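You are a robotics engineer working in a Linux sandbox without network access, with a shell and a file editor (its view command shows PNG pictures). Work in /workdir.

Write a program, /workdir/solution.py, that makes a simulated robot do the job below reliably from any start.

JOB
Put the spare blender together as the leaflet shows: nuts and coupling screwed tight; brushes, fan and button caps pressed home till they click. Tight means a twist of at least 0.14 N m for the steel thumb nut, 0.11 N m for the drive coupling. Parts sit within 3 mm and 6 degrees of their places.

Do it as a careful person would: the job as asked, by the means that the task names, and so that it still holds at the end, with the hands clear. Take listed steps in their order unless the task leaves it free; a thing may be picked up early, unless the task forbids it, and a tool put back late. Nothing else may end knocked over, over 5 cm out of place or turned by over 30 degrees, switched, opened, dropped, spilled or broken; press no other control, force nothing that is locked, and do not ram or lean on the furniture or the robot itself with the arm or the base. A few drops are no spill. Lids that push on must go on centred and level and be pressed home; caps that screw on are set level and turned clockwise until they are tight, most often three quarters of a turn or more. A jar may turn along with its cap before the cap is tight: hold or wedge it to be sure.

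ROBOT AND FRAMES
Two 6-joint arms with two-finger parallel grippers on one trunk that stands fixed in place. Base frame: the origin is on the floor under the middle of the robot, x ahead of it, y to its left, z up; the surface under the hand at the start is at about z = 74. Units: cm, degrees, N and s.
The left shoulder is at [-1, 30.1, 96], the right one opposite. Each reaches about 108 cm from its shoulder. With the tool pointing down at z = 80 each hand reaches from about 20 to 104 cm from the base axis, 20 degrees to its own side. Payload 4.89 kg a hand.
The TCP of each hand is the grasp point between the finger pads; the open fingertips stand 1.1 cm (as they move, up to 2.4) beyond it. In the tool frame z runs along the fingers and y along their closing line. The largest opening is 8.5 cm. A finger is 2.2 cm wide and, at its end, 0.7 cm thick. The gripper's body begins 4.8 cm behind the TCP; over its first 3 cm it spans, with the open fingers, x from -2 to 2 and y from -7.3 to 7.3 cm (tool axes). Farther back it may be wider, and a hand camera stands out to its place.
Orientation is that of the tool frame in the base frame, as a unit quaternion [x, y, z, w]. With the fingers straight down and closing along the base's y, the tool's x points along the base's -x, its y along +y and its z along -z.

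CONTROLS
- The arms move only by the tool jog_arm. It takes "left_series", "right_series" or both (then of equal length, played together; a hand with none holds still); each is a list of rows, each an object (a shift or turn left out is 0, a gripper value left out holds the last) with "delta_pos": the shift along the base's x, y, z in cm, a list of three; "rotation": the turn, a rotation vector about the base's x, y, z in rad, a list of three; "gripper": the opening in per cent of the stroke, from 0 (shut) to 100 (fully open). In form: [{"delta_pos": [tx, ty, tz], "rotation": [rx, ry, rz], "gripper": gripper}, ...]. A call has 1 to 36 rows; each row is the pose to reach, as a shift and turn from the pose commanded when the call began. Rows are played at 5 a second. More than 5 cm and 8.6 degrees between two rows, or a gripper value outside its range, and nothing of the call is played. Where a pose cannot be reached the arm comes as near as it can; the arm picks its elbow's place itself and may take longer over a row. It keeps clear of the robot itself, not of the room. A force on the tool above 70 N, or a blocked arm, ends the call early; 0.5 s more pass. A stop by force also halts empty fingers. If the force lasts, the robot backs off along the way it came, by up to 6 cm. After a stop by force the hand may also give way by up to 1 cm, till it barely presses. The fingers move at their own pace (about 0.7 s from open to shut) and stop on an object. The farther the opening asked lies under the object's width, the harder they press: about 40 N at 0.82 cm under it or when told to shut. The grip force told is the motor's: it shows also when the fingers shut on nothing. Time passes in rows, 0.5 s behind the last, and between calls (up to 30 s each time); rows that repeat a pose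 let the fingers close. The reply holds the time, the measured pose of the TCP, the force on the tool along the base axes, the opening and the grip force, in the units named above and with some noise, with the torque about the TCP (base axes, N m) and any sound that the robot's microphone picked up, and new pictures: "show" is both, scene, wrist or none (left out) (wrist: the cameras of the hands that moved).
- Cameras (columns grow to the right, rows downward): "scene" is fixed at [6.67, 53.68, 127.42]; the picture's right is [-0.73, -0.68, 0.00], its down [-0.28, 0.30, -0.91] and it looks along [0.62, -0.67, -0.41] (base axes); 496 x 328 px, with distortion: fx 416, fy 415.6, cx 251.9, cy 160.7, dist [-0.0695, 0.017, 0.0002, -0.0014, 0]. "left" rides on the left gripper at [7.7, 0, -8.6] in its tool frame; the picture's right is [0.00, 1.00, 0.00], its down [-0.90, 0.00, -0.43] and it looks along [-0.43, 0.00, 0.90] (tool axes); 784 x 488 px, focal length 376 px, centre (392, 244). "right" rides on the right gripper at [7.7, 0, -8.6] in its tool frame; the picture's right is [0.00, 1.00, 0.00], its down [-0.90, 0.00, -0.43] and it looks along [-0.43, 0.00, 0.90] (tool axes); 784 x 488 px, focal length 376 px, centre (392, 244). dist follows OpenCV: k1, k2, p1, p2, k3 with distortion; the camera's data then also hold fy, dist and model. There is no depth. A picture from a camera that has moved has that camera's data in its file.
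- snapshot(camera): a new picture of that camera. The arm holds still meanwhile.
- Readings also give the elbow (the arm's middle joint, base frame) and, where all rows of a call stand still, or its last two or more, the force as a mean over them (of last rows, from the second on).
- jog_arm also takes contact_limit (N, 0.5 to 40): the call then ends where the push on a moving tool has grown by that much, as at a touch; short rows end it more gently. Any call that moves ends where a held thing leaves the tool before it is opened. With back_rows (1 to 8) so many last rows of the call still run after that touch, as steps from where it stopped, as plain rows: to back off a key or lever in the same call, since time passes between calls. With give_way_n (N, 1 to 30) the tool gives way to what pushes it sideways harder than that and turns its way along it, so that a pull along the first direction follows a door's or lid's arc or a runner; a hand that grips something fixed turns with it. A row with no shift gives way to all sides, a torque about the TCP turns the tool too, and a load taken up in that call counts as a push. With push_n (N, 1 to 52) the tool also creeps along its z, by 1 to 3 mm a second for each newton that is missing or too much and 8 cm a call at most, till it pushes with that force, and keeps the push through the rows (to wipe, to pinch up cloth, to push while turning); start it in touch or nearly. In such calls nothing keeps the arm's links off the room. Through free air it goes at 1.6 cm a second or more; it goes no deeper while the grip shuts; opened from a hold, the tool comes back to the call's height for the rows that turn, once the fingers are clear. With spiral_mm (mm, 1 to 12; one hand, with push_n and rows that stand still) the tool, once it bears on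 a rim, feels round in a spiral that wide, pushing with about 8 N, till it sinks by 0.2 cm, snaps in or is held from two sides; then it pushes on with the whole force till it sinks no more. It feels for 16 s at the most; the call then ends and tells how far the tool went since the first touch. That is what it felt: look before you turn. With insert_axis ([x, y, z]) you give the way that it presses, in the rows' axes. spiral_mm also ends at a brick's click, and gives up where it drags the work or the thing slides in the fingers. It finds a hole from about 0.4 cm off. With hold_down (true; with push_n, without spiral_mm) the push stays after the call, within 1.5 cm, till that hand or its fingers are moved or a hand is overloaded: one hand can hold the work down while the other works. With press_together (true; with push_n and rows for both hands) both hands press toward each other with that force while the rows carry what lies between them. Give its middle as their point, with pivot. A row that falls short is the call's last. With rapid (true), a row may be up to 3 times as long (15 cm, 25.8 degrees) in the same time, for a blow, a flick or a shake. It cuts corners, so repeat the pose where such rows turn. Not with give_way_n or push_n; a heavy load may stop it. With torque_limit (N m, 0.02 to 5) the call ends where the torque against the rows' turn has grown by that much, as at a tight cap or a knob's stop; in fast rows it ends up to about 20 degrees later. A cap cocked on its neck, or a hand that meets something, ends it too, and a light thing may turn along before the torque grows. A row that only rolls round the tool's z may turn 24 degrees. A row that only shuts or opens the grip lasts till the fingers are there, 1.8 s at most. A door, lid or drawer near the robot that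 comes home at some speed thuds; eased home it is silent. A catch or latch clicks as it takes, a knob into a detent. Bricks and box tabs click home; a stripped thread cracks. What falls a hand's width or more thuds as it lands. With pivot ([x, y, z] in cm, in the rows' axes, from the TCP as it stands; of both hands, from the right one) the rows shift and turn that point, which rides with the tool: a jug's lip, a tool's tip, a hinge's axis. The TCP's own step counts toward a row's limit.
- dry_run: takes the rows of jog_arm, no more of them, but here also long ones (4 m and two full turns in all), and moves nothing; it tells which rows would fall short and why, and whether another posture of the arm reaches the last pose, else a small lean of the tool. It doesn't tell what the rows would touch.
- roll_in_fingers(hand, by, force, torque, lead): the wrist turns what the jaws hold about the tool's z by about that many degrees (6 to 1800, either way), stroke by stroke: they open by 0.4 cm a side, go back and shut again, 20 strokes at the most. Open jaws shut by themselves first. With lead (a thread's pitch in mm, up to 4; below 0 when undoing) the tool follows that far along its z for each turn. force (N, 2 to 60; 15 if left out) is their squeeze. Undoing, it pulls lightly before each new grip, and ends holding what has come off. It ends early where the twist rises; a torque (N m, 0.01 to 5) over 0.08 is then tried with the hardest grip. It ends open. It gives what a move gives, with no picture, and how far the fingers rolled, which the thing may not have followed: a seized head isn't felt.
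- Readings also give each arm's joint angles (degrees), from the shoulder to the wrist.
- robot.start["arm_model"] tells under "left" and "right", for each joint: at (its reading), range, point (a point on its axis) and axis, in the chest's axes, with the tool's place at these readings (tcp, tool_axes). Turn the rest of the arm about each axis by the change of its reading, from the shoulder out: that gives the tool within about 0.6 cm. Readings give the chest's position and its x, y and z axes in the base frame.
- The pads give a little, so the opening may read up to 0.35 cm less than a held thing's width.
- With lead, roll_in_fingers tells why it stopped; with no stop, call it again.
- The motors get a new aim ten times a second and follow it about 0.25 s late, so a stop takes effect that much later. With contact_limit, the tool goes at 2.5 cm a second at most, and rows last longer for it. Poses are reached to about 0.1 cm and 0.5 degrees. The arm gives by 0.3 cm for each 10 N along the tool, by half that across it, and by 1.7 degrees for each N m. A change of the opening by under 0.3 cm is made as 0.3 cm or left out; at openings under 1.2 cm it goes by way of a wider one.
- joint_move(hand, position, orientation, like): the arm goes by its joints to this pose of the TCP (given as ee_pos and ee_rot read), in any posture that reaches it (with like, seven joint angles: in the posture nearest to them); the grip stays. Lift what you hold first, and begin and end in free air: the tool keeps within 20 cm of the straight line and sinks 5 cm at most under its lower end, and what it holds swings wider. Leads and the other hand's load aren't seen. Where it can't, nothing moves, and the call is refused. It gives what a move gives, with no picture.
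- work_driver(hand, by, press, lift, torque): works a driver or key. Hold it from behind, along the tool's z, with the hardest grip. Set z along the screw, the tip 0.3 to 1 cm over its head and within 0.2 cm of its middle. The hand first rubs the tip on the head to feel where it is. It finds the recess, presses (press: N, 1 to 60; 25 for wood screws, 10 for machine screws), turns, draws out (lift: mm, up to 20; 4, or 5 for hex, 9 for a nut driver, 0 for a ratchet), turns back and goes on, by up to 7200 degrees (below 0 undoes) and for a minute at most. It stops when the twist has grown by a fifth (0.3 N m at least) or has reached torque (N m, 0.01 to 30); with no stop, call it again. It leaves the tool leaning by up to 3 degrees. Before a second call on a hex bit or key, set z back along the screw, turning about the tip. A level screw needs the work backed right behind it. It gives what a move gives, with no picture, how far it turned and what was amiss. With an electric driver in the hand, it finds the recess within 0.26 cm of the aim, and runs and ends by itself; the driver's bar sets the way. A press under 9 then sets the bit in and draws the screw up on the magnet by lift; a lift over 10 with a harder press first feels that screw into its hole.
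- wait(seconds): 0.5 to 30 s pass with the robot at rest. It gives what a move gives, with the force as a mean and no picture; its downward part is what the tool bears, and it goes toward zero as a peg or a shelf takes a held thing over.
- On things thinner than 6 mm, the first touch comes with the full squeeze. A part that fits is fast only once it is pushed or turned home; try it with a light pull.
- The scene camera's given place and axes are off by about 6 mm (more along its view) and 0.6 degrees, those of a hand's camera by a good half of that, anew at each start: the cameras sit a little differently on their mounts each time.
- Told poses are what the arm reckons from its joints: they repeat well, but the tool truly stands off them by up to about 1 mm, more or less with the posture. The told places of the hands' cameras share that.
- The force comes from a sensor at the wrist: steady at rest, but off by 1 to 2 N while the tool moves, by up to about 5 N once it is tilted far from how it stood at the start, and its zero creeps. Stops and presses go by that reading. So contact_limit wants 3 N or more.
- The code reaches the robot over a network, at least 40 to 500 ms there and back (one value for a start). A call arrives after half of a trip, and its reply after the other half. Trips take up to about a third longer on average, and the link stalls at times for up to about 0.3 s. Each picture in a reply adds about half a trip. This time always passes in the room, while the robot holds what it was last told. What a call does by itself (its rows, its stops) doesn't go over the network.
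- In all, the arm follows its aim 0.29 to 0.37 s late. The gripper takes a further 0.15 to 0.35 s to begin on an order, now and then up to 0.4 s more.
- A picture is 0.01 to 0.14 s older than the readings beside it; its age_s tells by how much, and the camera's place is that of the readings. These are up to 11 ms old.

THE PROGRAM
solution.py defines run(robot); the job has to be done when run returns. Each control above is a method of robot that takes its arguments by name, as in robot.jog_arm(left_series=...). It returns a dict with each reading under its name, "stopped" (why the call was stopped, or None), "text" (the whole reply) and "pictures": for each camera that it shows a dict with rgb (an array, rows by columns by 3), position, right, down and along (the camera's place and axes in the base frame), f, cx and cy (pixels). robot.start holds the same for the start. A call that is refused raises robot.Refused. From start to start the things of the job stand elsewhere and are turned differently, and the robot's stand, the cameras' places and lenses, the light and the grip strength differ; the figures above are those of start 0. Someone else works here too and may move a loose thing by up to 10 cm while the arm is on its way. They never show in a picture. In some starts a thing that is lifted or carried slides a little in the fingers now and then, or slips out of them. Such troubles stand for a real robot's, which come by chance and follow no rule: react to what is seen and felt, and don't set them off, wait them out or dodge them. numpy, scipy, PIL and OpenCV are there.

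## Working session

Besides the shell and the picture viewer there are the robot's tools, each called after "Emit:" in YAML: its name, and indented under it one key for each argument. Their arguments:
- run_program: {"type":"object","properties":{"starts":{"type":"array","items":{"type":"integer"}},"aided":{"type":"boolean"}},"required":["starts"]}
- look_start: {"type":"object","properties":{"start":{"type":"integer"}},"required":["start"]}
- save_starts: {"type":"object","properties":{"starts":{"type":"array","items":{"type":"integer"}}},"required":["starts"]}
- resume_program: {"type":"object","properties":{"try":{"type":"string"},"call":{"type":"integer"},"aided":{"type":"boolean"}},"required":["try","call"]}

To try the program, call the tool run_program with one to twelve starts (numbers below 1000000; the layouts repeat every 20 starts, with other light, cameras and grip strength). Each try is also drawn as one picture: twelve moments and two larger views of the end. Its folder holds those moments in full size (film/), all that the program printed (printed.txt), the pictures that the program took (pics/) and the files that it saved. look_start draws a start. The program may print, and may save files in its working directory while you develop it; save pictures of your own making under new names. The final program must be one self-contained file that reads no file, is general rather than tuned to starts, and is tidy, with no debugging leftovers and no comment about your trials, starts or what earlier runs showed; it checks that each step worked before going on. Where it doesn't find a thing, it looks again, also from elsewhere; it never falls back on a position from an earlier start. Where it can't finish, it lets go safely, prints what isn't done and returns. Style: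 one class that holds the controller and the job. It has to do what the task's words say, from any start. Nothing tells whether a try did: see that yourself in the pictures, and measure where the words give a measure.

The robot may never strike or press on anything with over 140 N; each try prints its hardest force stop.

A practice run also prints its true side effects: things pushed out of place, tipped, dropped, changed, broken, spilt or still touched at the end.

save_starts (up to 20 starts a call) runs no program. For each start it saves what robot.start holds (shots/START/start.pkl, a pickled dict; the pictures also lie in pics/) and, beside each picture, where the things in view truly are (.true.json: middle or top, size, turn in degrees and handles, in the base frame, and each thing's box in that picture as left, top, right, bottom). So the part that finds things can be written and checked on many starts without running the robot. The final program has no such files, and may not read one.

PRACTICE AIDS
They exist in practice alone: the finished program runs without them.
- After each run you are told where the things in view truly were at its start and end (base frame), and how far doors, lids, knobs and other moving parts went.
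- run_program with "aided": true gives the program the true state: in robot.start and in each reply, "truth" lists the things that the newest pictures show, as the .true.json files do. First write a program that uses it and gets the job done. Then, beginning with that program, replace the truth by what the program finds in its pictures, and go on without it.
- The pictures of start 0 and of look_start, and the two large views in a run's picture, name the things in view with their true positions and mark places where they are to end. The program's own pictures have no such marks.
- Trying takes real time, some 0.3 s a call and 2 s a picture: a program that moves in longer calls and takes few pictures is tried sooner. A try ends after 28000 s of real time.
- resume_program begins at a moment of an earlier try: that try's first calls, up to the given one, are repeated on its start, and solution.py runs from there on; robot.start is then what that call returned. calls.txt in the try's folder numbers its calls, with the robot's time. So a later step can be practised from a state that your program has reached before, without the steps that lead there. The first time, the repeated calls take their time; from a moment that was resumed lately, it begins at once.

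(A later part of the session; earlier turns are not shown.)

```bash
cd /workdir/dev; cat geo.py
```

```text
from functools import lru_cache
from itertools import product
from types import SimpleNamespace as Record

import cv2
import numpy as np
from numpy.linalg import inv as inverse, norm
from scipy.spatial import cKDTree
from scipy.spatial.transform import Rotation

TABLE = 74.0
PAIR = (-1, 1)
HANDS = ('right', 'left')
TOP, FOOT, SIDES = 1, 2, 4
ALL = TOP | FOOT | SIDES

# Log brightness, red over green and green over blue, all against the table's wood; then their tolerances.
PAINTS = {
    'wood': (0.0, 0.0, 0.0, 0.7, 0.07, 0.09), 'orange': (-0.25, 0.44, 0.36, 0.5, 0.16, 0.22),
    'white': (0.45, -0.17, -0.26, 0.3, 0.08, 0.12), 'cream': (0.3, -0.14, -0.19, 0.45, 0.07, 0.1),
    'steel': (-0.05, -0.18, -0.32, 0.4, 0.08, 0.12), 'grey': (-0.6, -0.21, -0.36, 0.4, 0.08, 0.12),
    'black': (-1.1, -0.17, -0.32, 0.45, 0.1, 0.15), 'brass': (-0.4, 0.05, 0.65, 0.55, 0.12, 0.3),
    'lacquer': (-0.9, -0.8, 0.08, 0.6, 0.35, 0.25), 'navy': (-0.6, -0.4, -0.95, 0.6, 0.25, 0.35),
    'green': (-0.35, -0.72, 0.3, 0.5, 0.25, 0.22), 'blue': (-0.4, -0.8, -0.8, 0.5, 0.3, 0.25),
    'yellow': (-0.05, -0.02, 0.85, 0.5, 0.12, 0.3), 'red': (-0.45, 0.85, -0.38, 0.5, 0.3, 0.22),
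    'nylon': (-0.15, -0.18, -0.28, 0.55, 0.06, 0.08),
}


def frame(position=(0, 0, 0), turn=(0, 0, 0)):
    pose = np.eye(4)
    pose[:3, :3] = Rotation.from_rotvec(np.radians(turn)).as_matrix()
    pose[:3, 3] = position
    return pose


def spin(angle):
    return frame(turn=(0, 0, angle))


def pointing(position, yaw=0.0, lean=0.0):
    return frame(position, (0, 0, yaw)) @ frame(turn=(0, 180 + lean, 0))


def shifted(pose, shift):
    pose = pose.copy()
    pose[:3, 3] += shift
    return pose


def raised(pose, height):
    return shifted(pose, (0, 0, height))


def turned(pose, turn):
    return frame(pose[:3, 3], turn) @ shifted(pose, -pose[:3, 3])


def carry(pose, points):
    return np.asarray(points) @ pose[:3, :3].T + pose[:3, 3]


def turn_of(matrix):
    return np.degrees(Rotation.from_matrix(matrix[:3, :3]).as_rotvec())


def slab(x, y, half_x, half_y, corner, low, high, paint=None, edges=ALL, hole=False):
    return x, y, half_x, half_y, corner, low, high, edges, hole, list(PAINTS).index(paint) if paint else -1


def disc(x, y, radius, low, high, paint=None, edges=ALL):
    return slab(x, y, radius, radius, radius, low, high, paint, edges)


def bore(x, y, radius, low, high, edges=TOP):
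    return slab(x, y, radius, radius, radius, low, high, None, edges, True)


def distances(solids, points):
    points = points[..., None, :]
    gap_x = np.abs(points[..., 0] - solids[:, 0]) - solids[:, 2] + solids[:, 4]
    gap_y = np.abs(points[..., 1] - solids[:, 1]) - solids[:, 3] + solids[:, 4]
    flat = np.hypot(gap_x.clip(0), gap_y.clip(0)) + np.maximum(gap_x, gap_y).clip(None, 0) - solids[:, 4]
    tall = np.maximum(solids[:, 5] - points[..., 2], points[..., 2] - solids[:, 6]) - 0.1 * solids[:, 8]
    return np.hypot(flat.clip(0), tall.clip(0)) + np.maximum(flat, tall).clip(None, 0)


def distance(solids, points):
    each, holes = distances(solids, points), solids[:, 8] > 0
    nearest = each[..., ~holes].min(-1)
    return np.maximum(nearest, -each[..., holes].min(-1)) if holes.any() else nearest


def bounds(solids):
    middle = np.array([0, 0, (solids[:, 5].min() + solids[:, 6].max()) / 2])
    across = (norm(np.abs(solids[:, :2]) + solids[:, 2:4] - solids[:, 4:5], axis=1) + solids[:, 4]).max()
    return middle, across, np.hypot(across, np.ptp(solids[:, 5:7]) / 2)


def cast(solids, pose, origins, ends, margin=0.0):
    """The way that each ray goes till it enters the solids; infinite where it misses them."""
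    origins, ends = np.broadcast_arrays(carry(inverse(pose), origins), carry(inverse(pose), ends))
    lengths = norm(ends - origins, axis=1)
    ways = (ends - origins) / lengths[:, None]
    middle, _, size = bounds(solids)
    along = ((middle - origins) * ways).sum(1)
    live = np.flatnonzero((((middle - origins) ** 2).sum(1) - along ** 2 < size ** 2) & (along > -size))
    gone, limit = np.maximum(along - size, 0.07), np.minimum(along + size, lengths - margin)
    hits = np.full(len(origins), np.inf)
    while len(live):
        gap = distance(solids, origins[live] + ways[live] * gone[live, None])
        hits[live[gap < -0.02]] = gone[live[gap < -0.02]]
        gone[live] += np.maximum(gap, 0.05 + 0.02 * np.minimum(gone[live], 3))
        live = live[(gap >= -0.02) & (gone[live] < limit[live])]
    return hits


def rim(half_x, half_y, corner, step):
    pieces = []
    for quarter in range(4):
        a, b = (half_y, half_x) if quarter % 2 else (half_x, half_y)
        count = int(round(2 * (b - corner) / step))
        along = ((np.arange(count) + 0.5) / max(count, 1) * 2 - 1) * (b - corner)
        line = np.array([a + 1j * along, np.full(count, 1j)])
        count = max(int(round(np.pi / 2 * corner / step)), 3 * (corner == a))
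        arc = np.exp(0.5j * np.pi * (np.arange(count) + 0.5) / max(count, 1))
        bend = np.array([complex(a - corner, b - corner) + corner * arc, 1j * arc])
        pieces.append(np.hstack([line, bend]) * 1j ** quarter)
    return np.hstack(pieces)


def outline(solids, eye, step):
    """Points on the edges that may show from the eye, and the edges' directions."""
    rows = [np.zeros((0, 6))]
    for x, y, half_x, half_y, corner, low, high, edges, _, _ in solids[solids[:, 7] > 0]:
        at, way = rim(half_x, half_y, corner, step)
        for flag, z in ((TOP, high), (FOOT, low)):
            if int(edges) & flag:
                rows.append(np.c_[x + at.real, y + at.imag, np.full(len(at), z), way.real, way.imag, 0 * at.real])
        toward = complex(eye[0] - x, eye[1] - y)
        if int(edges) & SIDES and corner == half_x == half_y and abs(toward) > corner:
            sides = [corner * np.exp(1j * (np.angle(toward) + j * np.arccos(corner / abs(toward)))) for j in PAIR]
        elif int(edges) & SIDES and corner == 0:
            sides = [complex(i * half_x, j * half_y) for i, j in product(PAIR, PAIR)]
        else:
            sides = []
        for side in sides:
            heights = np.arange(low + step / 2, high, step)
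            rows.append(np.outer(heights, (0, 0, 1, 0, 0, 0)) + (x + side.real, y + side.imag, 0, 0, 0, 1))
    rows = np.vstack(rows)
    return rows[:, :3], rows[:, 3:]


def patches(solids, pose, eye, count=16):
    """Points of the painted surfaces that face the eye, and the numbers of their paints."""
    middle, _, size = bounds(solids)
    middle = carry(pose, middle)
    across = np.linalg.svd((middle - eye)[None])[2][1:]
    line = np.linspace(-size, size, count)
    ends = 2 * (middle + np.array(list(product(line, line))) @ across) - eye
    hits = cast(solids, pose, eye[None], ends)
    ways = (ends - eye)[np.isfinite(hits)]
    points = eye + ways * (hits[np.isfinite(hits)] / norm(ways, axis=1))[:, None]
    filled = solids[solids[:, 8] == 0]
    paints = filled[distances(filled, carry(inverse(pose), points)).argmin(1), 9].astype(int)
    return points[paints >= 0], paints[paints >= 0]


STUDS = [(2.2 + 2.7 * i, 2.7 * j) for i in PAIR for j in PAIR]
RODS = [(-2.6, 5.5 * j) for j in PAIR]
BUTTONS = {'green': (-5.87, 4.8), 'blue': (-5.87, 1.6), 'yellow': (-5.87, -1.6), 'red': (-5.87, -4.8)}
SHAPES = {name: np.array(solids, float) for name, solids in {
    'plate': [slab(0, 0, 8.3, 7, 1.45, 0, 1.53, 'grey', TOP), disc(-5.7, -4.5, 1.07, 1.53, 2.75, 'black'),
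              bore(-5.7, -4.5, 0.85, 1.63, 2.75, 0), slab(-5.5, 1.6, 0.67, 3.47, 0.1, 1.53, 2.96, 'black')]
             + [disc(x, y, 0.25, 1.53, 4.15, None, 0) for x, y in STUDS]
             + [disc(x, y, 0.26, 1.53, 11.1, None, SIDES) for x, y in RODS]
             + [disc(x, y, 0.3, 11.1, 12.88, None, SIDES) for x, y in RODS]
             + [disc(x, y, 0.19, 12.8, 13.0, None, TOP) for x, y in RODS],
    'block': [slab(0, 0, 1.4, 4.18, 0.3, 0, 1.93, 'grey', TOP)] + [bore(0, 2.4 * j, 0.33, 0.2, 1.93) for j in PAIR],
    'holder': [slab(0, 0, 2.0, 3.98, 0.4, 0, 1.5, 'grey', TOP)],
    'mount': [disc(0, 0, 0.79, 0, 1.38, 'orange'), bore(0, 0, 0.32, 0, 1.38, TOP | FOOT)],
    'motor': [slab(0, 0, 3.48, 4.19, 0.55, 0, 0.4, 'grey', TOP), disc(0, 0, 2.2, 0.4, 5.1, 'steel', TOP),
              disc(0, 0, 2.56, 1.4, 4.1), disc(0, 0, 1.89, 5.1, 5.5, 'steel', TOP),
              disc(0, 0, 0.39, 5.5, 10.25, None, TOP | SIDES)]
             + [bore(2.7 * i, 2.7 * j, 0.36, 0, 0.4) for i in PAIR for j in PAIR]
             + [disc(0, 3.35 * j, 0.75, 0.4, 3.78, 'black') for j in PAIR]
             + [bore(0, 3.35 * j, 0.33, 2, 3.78) for j in PAIR],
    'brush': [disc(0, 0, 0.31, 0.1, 1.5, 'black', FOOT | SIDES), disc(0, 0, 0.68, 1.5, 2.88, 'brass')],
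    'fan': [disc(0, 0, 2.7, 0, 0.15, 'nylon', TOP), disc(0, 0, 2.4, 0.15, 1.2, 'nylon', 0),
            disc(0, 0, 0.8, 0, 1.35, 'nylon', TOP), bore(0, 0, 0.41, 0, 1.35)],
    'capacitor': [disc(0, 0, 0.79, 0, 3.0, 'navy', FOOT | SIDES), disc(0, 0, 0.77, 3.0, 3.17, 'steel', TOP)],
    'board': [slab(0, 0, 0.1, 3, 0, 0, 5.5, 'lacquer'), slab(-0.6, 1.58, 0.5, 0.8, 0, 2.0, 3.2, 'black'),
              slab(-0.2, -1.22, 0.1, 0.87, 0, 2.2, 2.9, 'black', 0)],
    'housing': [slab(0, 0, 8.3, 7, 1.45, 0, 9.2, 'cream'), slab(0, 0, 7.92, 6.62, 1.07, 0, 9.2, None, TOP | FOOT, True)],
    'deck': [slab(0, 0, 8.3, 7, 1.45, 0, 0.55, 'grey', TOP), disc(2.2, 0, 4.4, 0.55, 2.15, 'grey', TOP),
             bore(2.2, 0, 4.0, 0.65, 2.15), bore(2.2, 0, 0.55, 0, 0.55)]
            + [bore(x, y, 0.34, 0, 0.55) for x, y in RODS]
            + [disc(x, y, 0.87, 0.45, 0.6, None, TOP) for x, y in BUTTONS.values()]
            + [disc(x, y, 0.28, 0.55, 1.3, None, 0) for x, y in BUTTONS.values()],
    'nut': [disc(0, 0, 0.7, 0, 0.6, None, 0), disc(0, 0, 1.04, 0.6, 1.98, 'steel', TOP | SIDES), bore(0, 0, 0.3, 0, 1.98)],
    'seal': [disc(0, 0, 1.3, 0, 0.88, 'white'), bore(0, 0, 0.42, 0, 0.88, TOP | FOOT)],
    'coupling': [disc(0, 0, 1.49, 0, 1.37, 'black')],
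    **{colour: [disc(0, 0, 1.02, 0, 1.18, colour)] for colour in BUTTONS},
}.items()}


def reach_of_tips(width):
    return 2.43 - 0.0235 * (width - 1) ** 2


def finger_solids(width):
    tip, swing = reach_of_tips(width), np.arccos((width / 2 - 0.57) / 5.75) - 1.0
    knuckle = np.array([3.06 + 3.17 * np.cos(swing), 3.17 * np.sin(swing) - 8.35])
    link = np.linspace((width / 2 + 2.55, tip - 5.1), knuckle, 4)
    solids = []
    for j in PAIR:
        solids += [slab(0, j * (width / 2 + 0.37), 1.12, 0.37, 0, tip - 3.9, tip + 0.03),
                   slab(0, j * (width / 2 + 1.0), 0.85, 0.35, 0, tip - 3.9, tip - 0.6),
                   slab(0, j * (width / 2 + 1.7), 1.6, 1.65, 0, tip - 6.0, tip - 3.8),
                   slab(0, j * (width / 4 + 1.2), 2.0, 0.9 + width / 4 * 0.5, 0, -8.0, tip - 4.0)]
        for (near, low), (far, high) in zip(link, link[1:]):
            solids.append(slab(0, j * (max(near, far) - 0.6), 1.6, 1.4, 0, high - 0.8, low))
    return np.array(solids, float)


def hand_solids(width):
    return np.vstack([finger_solids(width), slab(0, 0, 2, 4.5, 0, -8, -4.8), slab(0, 0, 3.1, 4.3, 1, -10, -7.8),
                      disc(0, 0, 4, -20, -10), slab(-4.3, 0, 1.3, 1.8, 0, -12, -8.2), slab(6.6, 0, 3.5, 1.6, 0, -12, -8.1)])


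@lru_cache(None)
def skin(kind):
    points = []
    for x, y, half_x, half_y, corner, low, high, *_ in SHAPES[kind]:
        at = rim(half_x, half_y, corner, 0.3 + 0.025 * half_x)[0] + complex(x, y)
        points += [np.c_[at.real, at.imag, np.full(len(at), z)] for z in np.linspace(high, low, int(high - low) + 2)]
    return np.vstack(points)


def corners(solids):
    signs = np.array(list(product(PAIR, PAIR, PAIR)))
    middles, halves = np.c_[solids[:, :2], solids[:, 5:7].mean(1)], np.c_[solids[:, 2:4], np.ptp(solids[:, 5:7], axis=1) / 2]
    return middles[:, None] + halves[:, None] * signs


def posture(hand, pose):
    """The arm's posture for a pose of its tool, with balls that cover its links; None if out of reach."""
    mirror = np.array([1, 1 if hand == 'right' else -1, 1.0])
    base, up = np.array([6, -42, 96.0]), np.array([0, 0, 1.0])
    tool_x, tool_z = pose[:3, 0] * mirror, pose[:3, 2] * mirror
    wrist = pose[:3, 3] * mirror - base - 24.2 * tool_z
    if norm(wrist[:2]) < 25:
        return None
    swing = np.arctan2(wrist[1], wrist[0]) - np.arcsin(13.4 / norm(wrist[:2]))
    out, side = np.array([np.cos(swing), np.sin(swing), 0]), np.array([-np.sin(swing), np.cos(swing), 0])
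    pitch = np.arctan2(-tool_z @ out, -tool_z[2])
    link = out * np.cos(pitch) - up * np.sin(pitch)
    end = wrist - 10 * link - 12.7 * side
    bend = ((end @ out) ** 2 + end[2] ** 2 - 42.5 ** 2 - 39.2 ** 2) / (2 * 42.5 * 39.2)
    if abs(bend) >= 1:
        return None
    bend = np.arccos(bend)
    lift = np.arctan2(end @ out, end[2]) - np.arctan2(39.2 * np.sin(bend), 42.5 + 39.2 * np.cos(bend))
    roll = np.arctan2(-tool_x @ np.cross(tool_z, link), -tool_x @ link)
    elbow = 42.5 * (out * np.sin(lift) + up * np.cos(lift)) + 0.7 * side
    balls = [(elbow + side, 6.0), ((elbow + 2 * end) / 3, 4.2), (end - 1.8 * side, 4.3), (end + 6 * side, 4.3),
             (wrist - 11.8 * link, 4.3), (wrist - 5 * link, 4.3), (wrist - 1.8 * tool_z, 4.3), (wrist + 5 * tool_z, 4.0)]
    return Record(bend=np.degrees(bend), roll=np.degrees(roll), skew=np.degrees(np.arcsin(tool_z @ side)),
                  balls=np.array([[*((centre + base) * mirror), radius] for centre, radius in balls]))


def sample(image, pixels):
    flat = pixels.reshape(-1, 2).astype(np.float32)
    flat = np.vstack([flat, np.zeros((-len(flat) % 1024 or 1024, 2), np.float32)]).reshape(-1, 1024, 2)
    values = cv2.remap(image, flat, None, cv2.INTER_LINEAR)
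    return values.reshape(-1, *image.shape[2:])[:pixels.size // 2].reshape(*pixels.shape[:-1], *image.shape[2:])


def edge_field(mixed):
    """Per pixel the doubled angle of the gradient, as a vector that nears length 1 on a clear edge."""
    dx, dy = (cv2.Sobel(mixed, cv2.CV_32F, *order) / 8 for order in ((1, 0), (0, 1)))
    xx, xy, yy = (cv2.transform(a * b, np.ones((1, 3), np.float32)) for a, b in ((dx, dx), (dx, dy), (dy, dy)))
    return np.dstack([xx - yy, 2 * xy]) / (xx + yy + (0.03 * (mixed[..., 0] + 25)) ** 2)[..., None]


def likeness(shades, paints):
    table = np.array(list(PAINTS.values()), np.float32)[paints]
    return np.exp(-0.5 * (((shades - table[..., :3]) / table[..., 3:]) ** 2).sum(-1))


def stance(kind, tilt):
    """The pose of a thing that rests at the origin, tipped over by 0, 90 or 180 degrees."""
    if kind == 'board':
        return frame((0, 0, 0.2), (0, -3.5, 0))
    middle, across, _ = bounds(SHAPES[kind])
    return frame((0, 0, across if tilt == 90 else middle[2]), (0, tilt, 0)) @ frame(-middle)


def pinch(point, yaw, lean, width):
    """The tool pose that brings the lowest corners of pads, this far apart, down to the point."""
    aside = np.clip(lean / 45, -1, 1) * 1.1
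    pose = pointing(point, yaw, lean) @ frame((aside, 0, -reach_of_tips(width)))
    return raised(pose, (1.1 - abs(aside)) * np.sin(np.radians(abs(lean))))


def between(start, goal, step, detour=0):
    """Tool poses on the way from one to the other, with lean and yaw changing evenly."""
    def split(pose):
        axis = np.cross((0, 0, -1), pose[:3, 2])
        lean = axis / (norm(axis) + 1e-9) * np.degrees(np.arctan2(norm(axis), -pose[2, 2]))
        level = frame(turn=-lean) @ pose
        return np.r_[pose[:3, 3], lean, np.degrees(np.arctan2(-level[1, 0], -level[0, 0]))]
    a, b = split(start), split(goal)
    b[6] = a[6] + (b[6] - a[6] + 180) % 360 - 180 + 360 * detour
    count = int(max(norm(b[:3] - a[:3]) / step, (norm(b[3:6] - a[3:6]) + abs(b[6] - a[6])) / 8)) + 1
    return [frame(c[:3], c[3:6]) @ pointing((0, 0, 0), c[6]) for c in np.linspace(a, b, count + 1)[1:]]


def route(hand, start, goal, step=4.0):
    """The way between two tool poses on which the wrist stays within half a turn of its middle."""
    for detour in (0, 1, -1):
        path = between(start, goal, step, detour)
        rolls = [arm.roll for arm in (posture(hand, pose) for pose in [start] + path) if arm]
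        if np.abs(np.diff(rolls)).max(initial=0) < 90:
            return path
    return between(start, goal, step)
```

```bash
cd /workdir/dev; cat see.py
```

```text
def part(count=1, period=0, width=0.0, low=0.0, holds=((0, 0, None),), squeeze=1.0, tilts=(0,), offsets=(0,)):
    """Number, the turn after which it looks the same (0: any), and where and how hard the fingers take it."""
    return Record(count=count, period=period, width=width, low=low, holds=holds, squeeze=squeeze, tilts=tilts, offsets=offsets)


KINDS = {
    'deck': part(1, 360, 0.55, 0.8, [(2.2 + 4.15 * np.cos(np.radians(a)), 4.15 * np.sin(np.radians(a)), a + 90)
                                     for a in range(105, 256, 15)]),
    'plate': part(1, 360),
    'housing': part(1, 180, 0.38, 6.7, [(8.11 * j, y, 90) for j in PAIR for y in (-3, 0, 3)]
                    + [(x, 6.81 * j, 0) for j in PAIR for x in (-4, -2, 0, 2, 4)]),
    'motor': part(1, 180, 5.1, 3.9, [(0, 0, yaw) for yaw in range(30, 151, 15)]),
    'block': part(1, 180),
    'board': part(1, 360, 0.2, 3.6, [(0, 0, 90)]),
    'holder': part(1, 180),
    'fan': part(width=5.4, low=0.15),
    'coupling': part(width=2.98, low=0.25),
    'seal': part(width=2.6, low=0.15, squeeze=0.4),
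    **{colour: part(width=2.04, low=0.25, tilts=(0, 90)) for colour in BUTTONS},
    'mount': part(4, width=1.58, low=0.4, squeeze=0.5, tilts=(0, 90)),
    'nut': part(2, width=2.08, low=0.6, tilts=(0, 90)),
    'capacitor': part(width=1.58, low=1.7, squeeze=0.6, tilts=(0, 90)),
    'brush': part(2, width=1.36, low=2.0, tilts=(90, 180), offsets=(0, -0.45, 0.45)),
}


def step(kind, host, at, entry, short=0.0, push=0.0, twist=0.0):
    """A part's seat on its host, its way from the first touch to there, and how it is made fast."""
    return Record(kind=kind, host=host, seat=frame(at), entry=entry, short=short, push=push, twist=twist)


STEPS = [
    *(step('mount', 'plate', (x, y, 1.53), 2.62, short=0.8) for x, y in STUDS),
    step('motor', 'plate', (2.2, 0, 2.91), 1.25),
    *(step('brush', 'motor', (0, 3.35 * j, 2.28), 1.4, push=40) for j in PAIR),
    step('fan', 'motor', (0, 0, 5.6), 4.65, push=40),
    step('capacitor', 'plate', (-5.7, -4.5, 1.63), 1.12),
    step('board', 'plate', (-5.5, 1.6, 1.63), 1.33),
    step('housing', 'plate', (0, 0, 1.53), 11.7),
    step('deck', 'plate', (0, 0, 10.73), 2.45),
    *(step('nut', 'deck', (x, y, 0.55), 1.72, twist=0.14) for x, y in RODS),
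    step('seal', 'deck', (2.2, 0, 0.55), 1.9),
    step('coupling', 'deck', (2.2, 0, 1.45), 1.0, twist=0.11),
    *(step(colour, 'deck', (x, y, 0.6), 0.7, push=40) for colour, (x, y) in BUTTONS.items()),
]
AREA = (28, -75), (112, 40)
CELL = 0.25
LEVELS = np.array([0.2, 0.7, 1.3, 2.0, 3.2, 5.3, 9.2])


@lru_cache(None)
def template(kind, tilt):
    """Edge points with their directions, and surface points with their paints, as seen from above."""
    solids, pose = SHAPES[kind], stance(kind, tilt)
    eye, size = np.array([0.01, 0.0, 500.0]), bounds(solids)[1]
    points, ways = outline(solids, carry(inverse(pose), eye), 0.2 + 0.07 * size)
    points, ways = carry(pose, points), ways @ pose[:3, :3].T
    keep = (np.abs(ways[:, 2]) < 0.7) & np.isinf(cast(solids, pose, points, eye[None]))
    spots, paints = patches(solids, pose, eye, 40)
    some = np.random.default_rng(0).permutation(len(spots))[:40]
    return points[keep], np.arctan2(ways[keep, 1], ways[keep, 0]), spots[some], paints[some]


class Job:
    def __init__(self, robot):
        self.robot = robot
        self.state = dict(robot.start)
        self.mount_error = {hand: np.eye(4) for hand in HANDS}
        self.wood = {}
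        self.things = []
        self.decoys = []
        self.plate = None
        self.load = None
        self.wall = self.front = self.leaflet = self.middle = self.border = None

    # ---- pictures ----

    def view_of(self, picture, hand, tool, width):
        told = frame(picture['position'])
        told[:3, :3] = Rotation.from_matrix(np.c_[picture['right'], picture['down'], picture['along']]).as_matrix()
        rgb = cv2.GaussianBlur(picture['rgb'].astype(np.float32), (0, 0), 0.7)
        view = Record(hand=hand, told=told, focal=picture['f'], centre=np.array([picture['cx'], picture['cy']]) - 0.5,
                      rgb=rgb,
                      mixed=rgb @ np.array([[0.4, 0.9, 0.3], [0.45, -0.9, 0.5], [0.15, 0, -0.8]], np.float32),
                      shade=np.log(rgb + 8) @ np.array([[1 / 3, 1, 0], [1 / 3, -1, 1], [1 / 3, 0, -1]], np.float32),
                      fingers=(finger_solids(width), tool), clear=np.ones(rgb.shape[:2], np.float32))
        view.edges = edge_field(view.mixed)
        for pixels in self.project(view, carry(tool, corners(view.fingers[0]))):
            cv2.fillConvexPoly(view.clear, cv2.convexHull(pixels.clip(-5000, 5000).astype(np.int32)), 0)
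        view.clear = cv2.erode(view.clear, np.ones((9, 9), np.uint8), borderValue=0)
        return view

    def camera(self, view):
        return view.told @ self.mount_error[view.hand]

    def project(self, view, points):
        local = carry(inverse(self.camera(view)), points)
        return local[..., :2] / np.maximum(local[..., 2:], 1e-3) * view.focal + view.centre

    def unhidden(self, view, points, bodies):
        seen = sample(view.clear, self.project(view, points)) > 0.5
        for solids, pose in bodies:
            seen[seen] = np.isinf(cast(solids, pose, points[seen], self.camera(view)[None, :3, 3], 2))
        return seen

    def contour(self, view, bodies, screens=(), spacing=4.0):
        eye = self.camera(view)[:3, 3]
        points, ways = [], []
        for solids, pose in bodies:
            at, way = outline(solids, carry(inverse(pose), eye), spacing * norm(eye - pose[:3, 3]) / view.focal)
            points.append(carry(pose, at))
            ways.append(way @ pose[:3, :3].T)
        points, ways = np.vstack(points), np.vstack(ways)
        keep = norm(np.cross(points - eye, ways), axis=1) > 0.3 * norm(points - eye, axis=1)
        keep[keep] = self.unhidden(view, points[keep], [*bodies, *screens])
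        return points[keep], ways[keep]

    def normals(self, view, points, ways):
        pixels = self.project(view, points)
        along = self.project(view, points + 0.01 * ways) - pixels
        return pixels, along[..., ::-1] * (-1, 1) / (norm(along, axis=-1, keepdims=True) + 1e-12)

    def edge_match(self, view, points, ways, field):
        pixels, normal = self.normals(view, points, ways)
        field = sample(field, pixels)
        return field[..., 0] * (normal[..., 0] ** 2 - normal[..., 1] ** 2) + field[..., 1] * 2 * normal.prod(-1)

    def paint_match(self, views, solids, pose, screens=()):
        found = []
        for view in views:
            points, paints = patches(solids, pose, self.camera(view)[:3, 3])
            seen = self.unhidden(view, points, screens)
            shades = sample(view.shade, self.project(view, points[seen])) - self.wood[view.hand]
            found.append(likeness(shades, paints[seen]))
        found = np.hstack(found)
        return found.sum() / (len(found) + 1)

    @staticmethod
    def nearest_edges(view, pixels, normal, span):
        steps = np.arange(-span - 1.5, span + 1.6, 0.5)
        line = pixels[:, None] + normal[:, None] * steps[:, None]
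        across = normal[:, None, ::-1] * (-1, 1)
        profile = sum(sample(view.mixed, line + k * across) for k in (-1, 0, 1)) / 3
        slope = norm(profile[:, 2:] - profile[:, :-2], axis=2)
        strength = slope[:, 1:-1] / (profile[:, 2:-2, 0] + 25)
        peaks = (slope[:, 1:-1] >= slope[:, :-2]) & (slope[:, 1:-1] > slope[:, 2:])
        merit = np.sqrt(strength) * peaks * np.exp(-(steps[2:-2] / span) ** 2)
        index, best = np.arange(len(pixels)), merit.argmax(1)
        before, here, after = (slope[index, best + k] for k in range(3))
        offset = steps[2 + best] + 0.25 * np.clip((before - after) / np.minimum(before - 2 * here + after, -1e-6), -1, 1)
        return offset, np.clip((strength[index, best] - 0.015) / 0.08, 0, 1) * peaks[index, best]

    def fit(self, views, bodies, pose, doubt, screens=(), spans=(5, 3, 2, 1.5), axes=np.eye(3), calibrate=False):
        """Lays the edges of bodies, given relative to the pose, on those of the views.

        The doubt tells how far the pose may be off along and about the axes."""
        stiffness = 1 / np.r_[doubt, [0.4] * 6 if calibrate else []] ** 2
        total = np.zeros(len(stiffness))
        for number, span in enumerate(spans):
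            if number in (0, 2):
                placed = [(solids, pose @ offset) for solids, offset in bodies]
                contours = [self.contour(view, placed, screens) for view in views]
                contours = [(carry(inverse(pose), points), ways @ pose[:3, :3]) for points, ways in contours]
            rows, offsets, weights = [], [], []
            for view, (points, ways) in zip(views, contours):
                points, camera = carry(pose, points), self.camera(view)
                pixels, normal = self.normals(view, points, ways @ pose[:3, :3].T)
                offset, weight = self.nearest_edges(view, pixels, normal, span)
                local = carry(inverse(camera), points)
                pull = np.c_[normal, -(normal * local[:, :2]).sum(1) / local[:, 2]] * view.focal / local[:, 2:]
                world = pull @ camera[:3, :3].T
                row = [world @ axes, np.radians(np.cross(points - pose[:3, 3], world)) @ axes]
                rows.append(np.hstack(row + [-pull, -np.radians(np.cross(local, pull))] * calibrate))
                offsets.append(offset)
                weights.append(weight / max(1.0, np.sqrt(len(weight) / 20)))
            rows, offsets, weights = np.vstack(rows), np.hstack(offsets), np.hstack(weights)
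            step = np.zeros(len(total))
            for scale in np.geomspace(span, max(0.5, span / 5), 6):
                robust = 2 * weights / (1 + ((rows @ step - offsets) / scale) ** 2)
                information = rows.T * robust @ rows + np.diag(stiffness)
                step = np.linalg.solve(information, rows.T @ (robust * offsets) - stiffness * total)
            total += step
            pose = shifted(turned(pose, axes @ step[3:6]), axes @ step[:3])
            if calibrate:
                self.mount_error[views[0].hand] = self.mount_error[views[0].hand] @ frame(step[6:9], step[9:])
        matches = np.hstack([self.edge_match(view, carry(pose, points), ways @ pose[:3, :3].T, view.edges)
                             for view, (points, ways) in zip(views, contours)])
        return Record(pose=pose, match=matches.sum() / (len(matches) + 3), count=len(matches), change=total,
                      spread=np.sqrt(np.diag(inverse(information))))

    def sweep(self, view, bodies, pose, radius, yaws=(0,), screens=()):
        """The pose on a level grid around the given one whose edges match best."""
        step = max(2.0 * norm(self.camera(view)[:3, 3] - pose[:3, 3]) / view.focal, radius / 12)
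        line = np.arange(-int(radius / step), int(radius / step) + 1) * step
        shifts = np.array(list(product(line, line, [0])))
        field = cv2.GaussianBlur(view.edges, (0, 0), 1.5)
        best = -9, pose
        for yaw in yaws:
            trial = turned(pose, (0, 0, yaw))
            points, ways = self.contour(view, [(solids, trial @ offset) for solids, offset in bodies], screens, 6)
            scores = self.edge_match(view, points + shifts[:, None], ways, field).sum(1) / (len(points) + 3)
            if scores.max() > best[0]:
                best = scores.max(), shifted(trial, shifts[scores.argmax()])
        return best[1]

    def chart(self, views, low, high):
        """Top views of the area between two corners, one for each level: mean edges and shades."""
        shape = tuple(np.ceil((np.array(high) - low) / CELL).astype(int))
        fine = (2 * shape[1], 2 * shape[0])
        chart = Record(low=np.array(low, float), shape=shape, edges=[], shades=[], maps={}, bare=np.zeros(shape))
        for level in LEVELS:
            total = np.zeros((*shape, 6), np.float32)
            plane = np.array([[0, CELL / 2, low[0] - CELL / 4], [CELL / 2, 0, low[1] - CELL / 4], [0, 0, TABLE + level], [0, 0, 1]])
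            for view in views:
                lens = np.array([[view.focal, 0, view.centre[0]], [0, view.focal, view.centre[1]], [0, 0, 1]])
                warp = lens @ inverse(self.camera(view))[:3] @ plane
                mixed, shade, clear = (cv2.warpPerspective(image, warp, fine, flags=cv2.INTER_LINEAR | cv2.WARP_INVERSE_MAP)
                                       for image in (view.mixed, view.shade, view.clear))
                edges, shade, clear = (cv2.resize(image, shape[::-1], interpolation=cv2.INTER_AREA)
                                       for image in (edge_field(mixed), shade, clear))
                shade -= self.wood[view.hand]
                x, y = (np.arange(count) * CELL + start - at for count, start, at in zip(shape, low, self.camera(view)[:2, 3]))
                weight = (clear > 0.99) / (1 + (x[:, None] ** 2 + y ** 2) / 20 ** 2) ** 2
                total += np.dstack([edges, shade, np.ones(shape, np.float32)]) * weight[..., None].astype(np.float32)
                if level == LEVELS[0]:
                    chart.bare = np.maximum(chart.bare, likeness(shade, 0) * (clear > 0.99))
            total /= total[..., 5:] + 1e-3
            chart.edges.append(cv2.GaussianBlur(total[..., :2], (0, 0), 0.6))
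            chart.shades.append(total[..., 2:5])
        return chart

    @staticmethod
    def evidence(chart, level, feature):
        """A chart's map of edges in one of eight directions, or of a paint (features from 8 on), with a border."""
        if (level, feature) not in chart.maps:
            angle = 2 * np.pi * feature / 8
            found = (likeness(chart.shades[level], feature - 8) if feature >= 8
                     else chart.edges[level] @ np.array([np.cos(angle), -np.sin(angle)], np.float32))
            chart.maps[level, feature] = np.pad(found, 48)
        return chart.maps[level, feature]

    def spot(self, chart, kind, tilt, count, allowed=True):
        """The likeliest poses of a thing on a chart, each with its score."""
        points, angles, spots, paints = template(kind, tilt)
        period = 360 if tilt == 90 else KINDS[kind].period
        yaws = np.arange(0, period, min(15, 45 / bounds(SHAPES[kind])[1] + 0.4)) if period else [0]
        places = np.vstack([points, spots])
        levels = np.abs(places[:, 2:] - LEVELS).argmin(1)
        rows, columns = chart.shape
        scores = np.zeros((len(yaws), 2, rows, columns), np.float32)
        for score, yaw in zip(scores, yaws):
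            cells = np.round(carry(spin(yaw), places)[:, :2] / CELL).astype(int) + 48
            features = np.r_[np.round((angles + np.radians(yaw)) * 8 / np.pi).astype(int) % 8, paints + 8]
            for (row, column), level, feature in zip(cells, levels, features):
                score[int(feature >= 8)] += self.evidence(chart, level, feature)[row:row + rows, column:column + columns]
        scores = np.sqrt(scores[:, 0].clip(0) * scores[:, 1] / (len(points) * len(spots)))
        best, found = (scores.max(0) * allowed).astype(np.float32), []
        for _ in range(count):
            row, column = np.unravel_index(best.argmax(), best.shape)
            at = frame((*(chart.low + CELL * np.array([row, column])), TABLE), (0, 0, yaws[scores[:, row, column].argmax()]))
            found.append((best[row, column], at @ stance(kind, tilt)))
            cv2.circle(best, (int(column), int(row)), int(1.2 * bounds(SHAPES[kind])[1] / CELL) + 3, 0, -1)
        return found
```

```bash
cd /workdir/dev; cat find.py move.py
```

```text
    # ---- finding things ----

    def bodies(self, without=None):
        return [(SHAPES[thing.kind], thing.pose) for thing in self.things if thing is not without and not thing.lost]

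    def add(self, kind, pose):
        self.things.append(Record(kind=kind, pose=pose, lost=False, sure=False, seat=None))
        return self.things[-1]

    def examine(self, views, kind, pose, radius, screens=(), depth=0.03):
        """Fits a thing that rests near the pose to the views, of which the first counts most."""
        solids = SHAPES[kind]
        lying = abs(pose[2, 2]) < 0.5
        turn = min(8, 40 / bounds(solids)[1]) if lying or KINDS[kind].period else 0.01
        tilt = 3 if kind == 'board' else 0.1
        middle = frame(carry(pose, bounds(solids)[0]))
        body = [(solids, inverse(middle) @ pose)]
        middle = self.sweep(views[0], body, middle, radius, (0, -turn / 2, turn / 2) if turn > 1 else (0,), screens)
        found = self.fit(views, body, middle, (0.5, 0.5, depth, tilt, tilt, turn), screens)
        found.pose = found.pose @ body[0][1]
        found.paint = self.paint_match(views, solids, found.pose, screens)
        return found

    def best_views(self, views, kind, pose, screens, count=2):
        shown = [len(self.contour(view, [(SHAPES[kind], pose)], screens)[0]) * (1.0 if view.hand == 'right' else 0.7)
                 for view in views]
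        order = np.argsort(shown)[::-1]
        return [views[i] for i in order if views[i].hand == views[order[0]].hand][:count]

    def room_on(self, chart, without=None):
        """How far each cell of the chart lies from the known things."""
        taken = np.zeros(chart.shape, np.uint8)
        for thing in self.things:
            if thing is not without and not thing.lost and thing.kind != 'holder':
                cells = (carry(thing.pose, skin(thing.kind))[:, :2] - chart.low) / CELL
                cv2.fillConvexPoly(taken, cv2.convexHull(np.round(cells[:, ::-1]).astype(np.int32)), 1)
        return cv2.distanceTransform(1 - taken, cv2.DIST_L2, 3) * CELL

    def seek(self, views, chart, kind, tilts, count, allowed):
        """Things of a kind that the views show at allowed cells of the chart beside known things, the surest first."""
        allowed = allowed & (self.room_on(chart) > 0.6 * SHAPES[kind][:, 2:4].max(0).min())
        found, screens = [], self.bodies()
        for tilt in tilts:
            for score, pose in self.spot(chart, kind, tilt, count + 2, allowed):
                if score > 0.12:
                    seen = self.examine(self.best_views(views, kind, pose, screens), kind, pose, 0.7, screens)
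                    seen.score = np.sqrt(score * np.sqrt(max(seen.match, 0) * seen.paint))
                    found.append(seen)
        return sorted(found, key=lambda seen: -seen.score)

    def gauge_wood(self, views):
        for hand in {view.hand for view in views}:
            shades = np.vstack([view.shade[::4, ::4][view.clear[::4, ::4] > 0] for view in views if view.hand == hand])
            self.wood[hand] = np.median(shades[(shades[:, 1] > 0.08) & (shades[:, 2] > 0.2)], axis=0)

    @staticmethod
    def table_on(chart):
        """The chart's bare wood, and the table that it outlines."""
        bare = cv2.morphologyEx((chart.bare > 0.3).astype(np.uint8), cv2.MORPH_OPEN, np.ones((5, 5), np.uint8))
        largest = max(cv2.findContours(bare, cv2.RETR_EXTERNAL, cv2.CHAIN_APPROX_SIMPLE)[0], key=cv2.contourArea)
        table = cv2.fillConvexPoly(np.zeros_like(bare), cv2.convexHull(largest), 1) > 0
        return (bare > 0) & table, table

    def find_bounds(self, chart, bare):
        """Where the table ends in front, at the wall on the right, and at the foot of the leaflet behind the plate."""
        row, column = np.round((self.plate.pose[:2, 3] - chart.low) / CELL).astype(int)
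        reach = int(14 / CELL)
        across = bare[row - reach:row + reach].mean(0) > 0.15
        along = bare[:, column - reach:column + reach].mean(1) > 0.15
        self.wall = chart.low[1] + CELL * across.argmax() - 0.5
        self.front = chart.low[0] + CELL * along.argmax()
        self.leaflet = chart.low[0] + CELL * (row + reach + np.r_[along[row + reach:], False].argmin())
        self.middle = self.plate.pose[1, 3]
        self.border = 2 * self.middle - self.wall + 1.5

    def on_table(self, chart):
        """The cells of a chart that belong to this job's part of the table."""
        x, y = chart.low[:, None, None] + CELL * np.indices(chart.shape)
        return ((x < self.leaflet) | (np.abs(y - self.middle) > 22)) & (x > self.front) & (y > self.wall) & (y < self.border)

    def find_plate(self, views, chart):
        bare, table = self.table_on(chart)
        self.things = []
        for kind in ('deck', 'plate'):
            self.plate = self.add(kind, self.seek(views, chart, kind, [0], 1, table)[0].pose)
        self.find_bounds(chart, bare)

    def find_parts(self, views, chart):
        allowed = self.table_on(chart)[1] & self.on_table(chart)
        for kind in KINDS:
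            missing = KINDS[kind].count - sum(thing.kind == kind for thing in self.things)
            if missing and kind != 'holder':
                found = self.seek(views, chart, kind, [90 if kind == 'brush' else 0], missing, allowed)
                self.note(kind, found)
                for seen in found[:missing]:
                    self.add(kind, seen.pose)
                    if kind == 'board':
                        below = frame((*seen.pose[:2, 3], TABLE), (0, 0, turn_of(seen.pose)[2]))
                        self.add('holder', self.examine(self.best_views(views, 'holder', below, ()), 'holder', below, 0.7).pose)

    def note(self, kind, found):
        pass

    # ---- moving ----

    def call(self, name, **arguments):
        try:
            reply = getattr(self.robot, name)(**arguments)
        except self.robot.Refused as refusal:
            raise RuntimeError(f'a move was refused: {refusal}')
        self.state.update(reply)
        return reply

    def tool(self, hand):
        pose = frame(self.state[hand + '_ee_pos'])
        pose[:3, :3] = Rotation.from_quat(self.state[hand + '_ee_rot']).as_matrix()
        return pose

    def width(self, hand):
        return self.state[hand + '_width']

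    def look(self, hand):
        picture = self.call('snapshot', camera=hand)['pictures'][hand]
        return self.view_of(picture, hand, self.tool(hand), self.width(hand))

    def jog(self, hand, shifts, turns=None, opening=None, **options):
        rows = [{'delta_pos': [float(value) for value in shift]} for shift in shifts]
        for row, turn in zip(rows, turns or ()):
            row['rotation'] = np.radians(turn).tolist()
        if opening is not None:
            rows[0]['gripper'] = float(np.clip(opening / 0.085, 0, 100))
        return self.call('jog_arm', **{hand + '_series': rows}, **options)

    def follow(self, hand, path, opening=None, **options):
        for first in range(0, len(path), 36):
            start, poses = self.tool(hand), path[first:first + 36]
            reply = self.jog(hand, [pose[:3, 3] - start[:3, 3] for pose in poses],
                             [turn_of(pose[:3, :3] @ start[:3, :3].T) for pose in poses], opening, **options)
            if reply['stopped']:
                raise RuntimeError(f'the {hand} hand was stopped on its way')
        if norm(self.tool(hand)[:3, 3] - path[-1][:3, 3]) > 1:
            raise RuntimeError(f'the {hand} hand fell short')

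    def glide(self, hand, goal, opening=None, step=4.0, **options):
        self.follow(hand, route(hand, self.tool(hand), goal, step) + [goal], opening, **options)

    def nudge(self, hand, shift, step=1.0, **options):
        """A straight move from the commanded pose; tells why it was stopped, if it was."""
        count = int(np.clip(np.ceil(norm(shift) / step), 1, 36))
        return self.jog(hand, np.outer(np.arange(1, count + 1) / count, shift), **options)['stopped']

    def settle(self, hand, goal):
        for gain in (0.7, 0.5, 0.5, 0.5, 0.5, 0.5):
            tool = self.tool(hand)
            shift, turn = goal[:3, 3] - tool[:3, 3], turn_of(goal[:3, :3] @ tool[:3, :3].T)
            if norm(shift[:2]) < 0.035 and abs(shift[2]) < 0.07 and norm(turn) < 0.4:
                break
            self.jog(hand, [gain * shift] * 2, [gain * turn] * 2)

    def grip(self, hand, opening):
        self.jog(hand, np.zeros((3, 3)), opening=opening)

    def gaps(self, hand, tool, width, skip=None, load=None):
        """The arm's posture and what room the hand has: to the wall, then to the table and all else around."""
        arm = posture(hand, tool)
        if not arm:
            return None, np.zeros(2)
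        solids = hand_solids(width)
        outer = carry(tool, corners(solids).reshape(-1, 3))
        if load:
            outer = np.vstack([outer, carry(tool @ load.hold, skin(load.thing.kind))])
        x, y, z, radius = np.vstack([np.c_[outer, np.zeros(len(outer))], arm.balls + (0, 0, 0, 1)]).T
        beside = np.abs(y - self.middle) - 22
        gaps = [(y - radius - self.wall).min(), (z - radius).min() - TABLE,
                (np.max([0.88 * (self.leaflet - x) + 0.47 * (z - TABLE), beside, z - TABLE - 27], axis=0) - radius).min(),
                max((np.maximum(self.border + 1 - y, z - TABLE - 8) - radius).min(), 0.3)]
        for thing in self.things:
            if thing is skip or thing.lost or norm(thing.pose[:2, 3] - tool[:2, 3]) > 36:
                continue
            points = carry(thing.pose, skin(thing.kind))
            local = carry(inverse(tool), points)
            near = (np.abs(local - (2.2, 0, -8)) < (10, 10, 13)).all(1)
            gaps.append(distance(solids, local[near]).min(initial=9))
            if tool[2, 2] > -0.9:
                gaps.append((norm(points[::3, None] - arm.balls[:, :3], axis=2) - arm.balls[:, 3]).min() - 0.5)
            if load:
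                local, shape = carry(inverse(load.hold), local), SHAPES[load.thing.kind]
                middle, _, size = bounds(shape)
                gaps.append(distance(shape[shape[:, 8] == 0], local[norm(local - middle, axis=1) < size + 2]).min(initial=9))
        return arm, np.array(gaps)

    def strain(self, hand, tool, width, skip=None):
        """How awkward a pose of the hand is; infinite where it is out of reach or touches anything."""
        if tool[2, 2] > -0.45:
            return np.inf
        arm, gaps = self.gaps(hand, tool, width, skip)
        if not arm or not 14 < arm.bend < 150 or abs(arm.skew) > 60 or abs(arm.roll) > 168 or gaps[0] < 0.5 or gaps.min() < 0.08:
            return np.inf
        return (10 * np.exp(-gaps[2:] / 0.4).sum() + 3 * np.exp(-gaps[0] / 3) + 2 * np.exp(-arm.bend / 25)
                + 0.4 * (arm.roll / 180) ** 4 + 4 * (1 + tool[2, 2]) + 3 * (hand == 'left'))

    def travel(self, hand, goal, opening=None):
        """Takes the hand to the goal over all that stands in the way, with what it carries kept low."""
        start, width = self.tool(hand), max(self.width(hand), opening or 0)
        load = self.load if self.load and self.load.hand == hand else None
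        path, heights = [start] + route(hand, start, goal, 3.2), []
        for pose in path:
            lift = 0 if load else max(0, TABLE + 14 - pose[2, 3])
            while lift < 25 and self.gaps(hand, raised(pose, lift), width, load and load.thing, load)[1][1:].min() < 1.3:
                lift += 1
            heights.append(pose[2, 3] + lift)
        apart = np.abs(np.subtract.outer(np.arange(len(path)), np.arange(len(path))))
        heights = (np.array(heights) - 2.5 * (apart - 1).clip(0)).max(1)
        over = [raised(pose, height - pose[2, 3]) for pose, height in zip(path, heights)]
        self.follow(hand, between(start, over[0], 3.0) + over + between(over[-1], goal, 2.5) + [goal], opening)

    def park(self, hand):
        goal = pointing((42, 45, 108) if hand == 'left' else (42, self.wall + 25, 108))
        if norm(self.tool(hand)[:3, 3] - goal[:3, 3]) > 2:
            self.travel(hand, goal)

    # ---- planning ----

    @staticmethod
    def grasps(kind, pose, leans):
        """Ways to take a resting thing: the tool's pose and the width between the pads."""
        spec, (middle, across, _) = KINDS[kind], bounds(SHAPES[kind])
        height, found = 2 * middle[2], []
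        if abs(pose[2, 2]) > 0.7:
            standing = pose if pose[2, 2] > 0 else pose @ frame((0, 0, height), (180, 0, 0))
            for (x, y, way), lean, offset in product(spec.holds, leans, spec.offsets):
                for yaw in range(0, 360, 12) if way is None else (way, way + 180):
                    aside = frame((np.sign(lean) * (across - 1.7) if pose[2, 2] < 0 else offset, 0, 0))
                    found.append((standing @ frame((x, y, spec.low), (0, 0, yaw)) @ aside
                                  @ pinch((0, 0, 0), 0, lean, spec.width), spec.width))
        else:
            heading = np.degrees(np.arctan2(pose[1, 2], pose[0, 2]))
            for lean, half in product(leans, (0, 180)):
                neck = max(1.7, height - 0.43) if abs(lean) > 40 else max(height - 0.7, height / 2)
                found.append((pinch(carry(pose, (0, 0, neck)) - (0, 0, across - 0.13), heading + half, lean, spec.width), spec.width))
                if abs(lean) < 40:
                    found.append((pinch(carry(pose, middle) - (0, 0, across - 0.15), heading + half + 90, lean, height), height))
        return found

    def best_goal(self, hand, thing, hold, width, goals, cache=None):
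        """Among poses for a held thing the one that suits the hand best, with its strain."""
        cache, best = {} if cache is None else cache, (np.inf, None)
        for goal in goals:
            tool = goal @ inverse(hold)
            key = hand, (np.round(tool, 1) + 0.0).tobytes()
            if key not in cache:
                cache[key] = self.strain(hand, tool, max(width + 0.7, 1.4), thing)
            if cache[key] < best[0]:
                best = cache[key], goal
        return best

    def plan(self, thing, pose, goals, leans, hands):
        """The best way to take a thing from a pose to one of the goals; None if there is none."""
        picks = []
        for hand, (tool, width) in product(hands, self.grasps(thing.kind, pose, leans)):
            hold = inverse(tool) @ pose
            if (goals[0] @ inverse(hold))[2, 2] < -0.45:
                lever = norm(carry(hold, bounds(SHAPES[thing.kind])[0])[:2])
                picks.append((self.strain(hand, tool, width + 1.4, thing) + 0.3 * lever, hand, hold, width))
        best, cache = None, {}
        for strain, hand, hold, width in sorted(picks, key=lambda pick: pick[0]):
            if strain >= (best.strain if best else np.inf):
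                break
            more, goal = self.best_goal(hand, thing, hold, width, goals, cache)
            if strain + more < (best.strain if best else np.inf):
                best = Record(strain=strain + more, hand=hand, thing=thing, hold=hold, width=width, goals=goals, goal=goal)
        return best

    def resting_places(self, thing):
        """Sets of poses in which a thing can be set down within easy reach, the nearest first."""
        if thing.kind == 'brush':
            block = next(other for other in self.things if other.kind == 'block')
            holes = [block.pose @ frame((0, 2.4 * j, 1.25)) for j in PAIR]
            yield from ([hole @ spin(yaw) for yaw in range(0, 360, 15)] for hole in holes if self.room_at(hole[None, :2, 3], thing, block) > 1)
            return
        across = bounds(SHAPES[thing.kind])[1]
        spots = np.array(list(product(np.arange(max(self.front + across + 2, 37), self.leaflet - across - 3),
                                      np.arange(self.wall + 20, self.border - across - 3))))
        room = self.room_at(spots, thing) - across
        merit = np.minimum(room, 6) - 0.05 * norm(spots - thing.pose[:2, 3], axis=1) - 0.05 * np.abs(spots[:, 1] - self.middle)
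        for _ in range(4):
            spot = spots[merit.argmax()]
            if room[merit.argmax()] > 1.5:
                yield [frame((*spot, TABLE), (0, 0, yaw)) for yaw in range(0, 360, 15)]
            merit[norm(spots - spot, axis=1) < 8] = -np.inf

    def room_at(self, spots, *without):
        points = np.vstack([carry(thing.pose, skin(thing.kind))[:, :2] for thing in self.things
                            if not thing.lost and not any(thing is other for other in without)])
        return cKDTree(points).query(spots)[0]

    def next_move(self, thing, goals):
        """The move that takes a thing to one of the goals, or else to a place from which it can go on."""
        best = self.plan(thing, thing.pose, goals, (0,), ['right'])
        if best and best.strain < 6:
            return best
        for places in self.resting_places(thing):
            for hand in HANDS:
                first = self.plan(thing, thing.pose, places, (0, -15, 15, -30, 30, -45, 45), [hand])
                then = first and self.plan(thing, first.goal, goals, (0,), ['right'])
                if then:
                    first.strain += then.strain + 4
                    if not best or first.strain < best.strain:
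                        best = first
                    break
            if best and best.strain < 14:
                break
        return best
```

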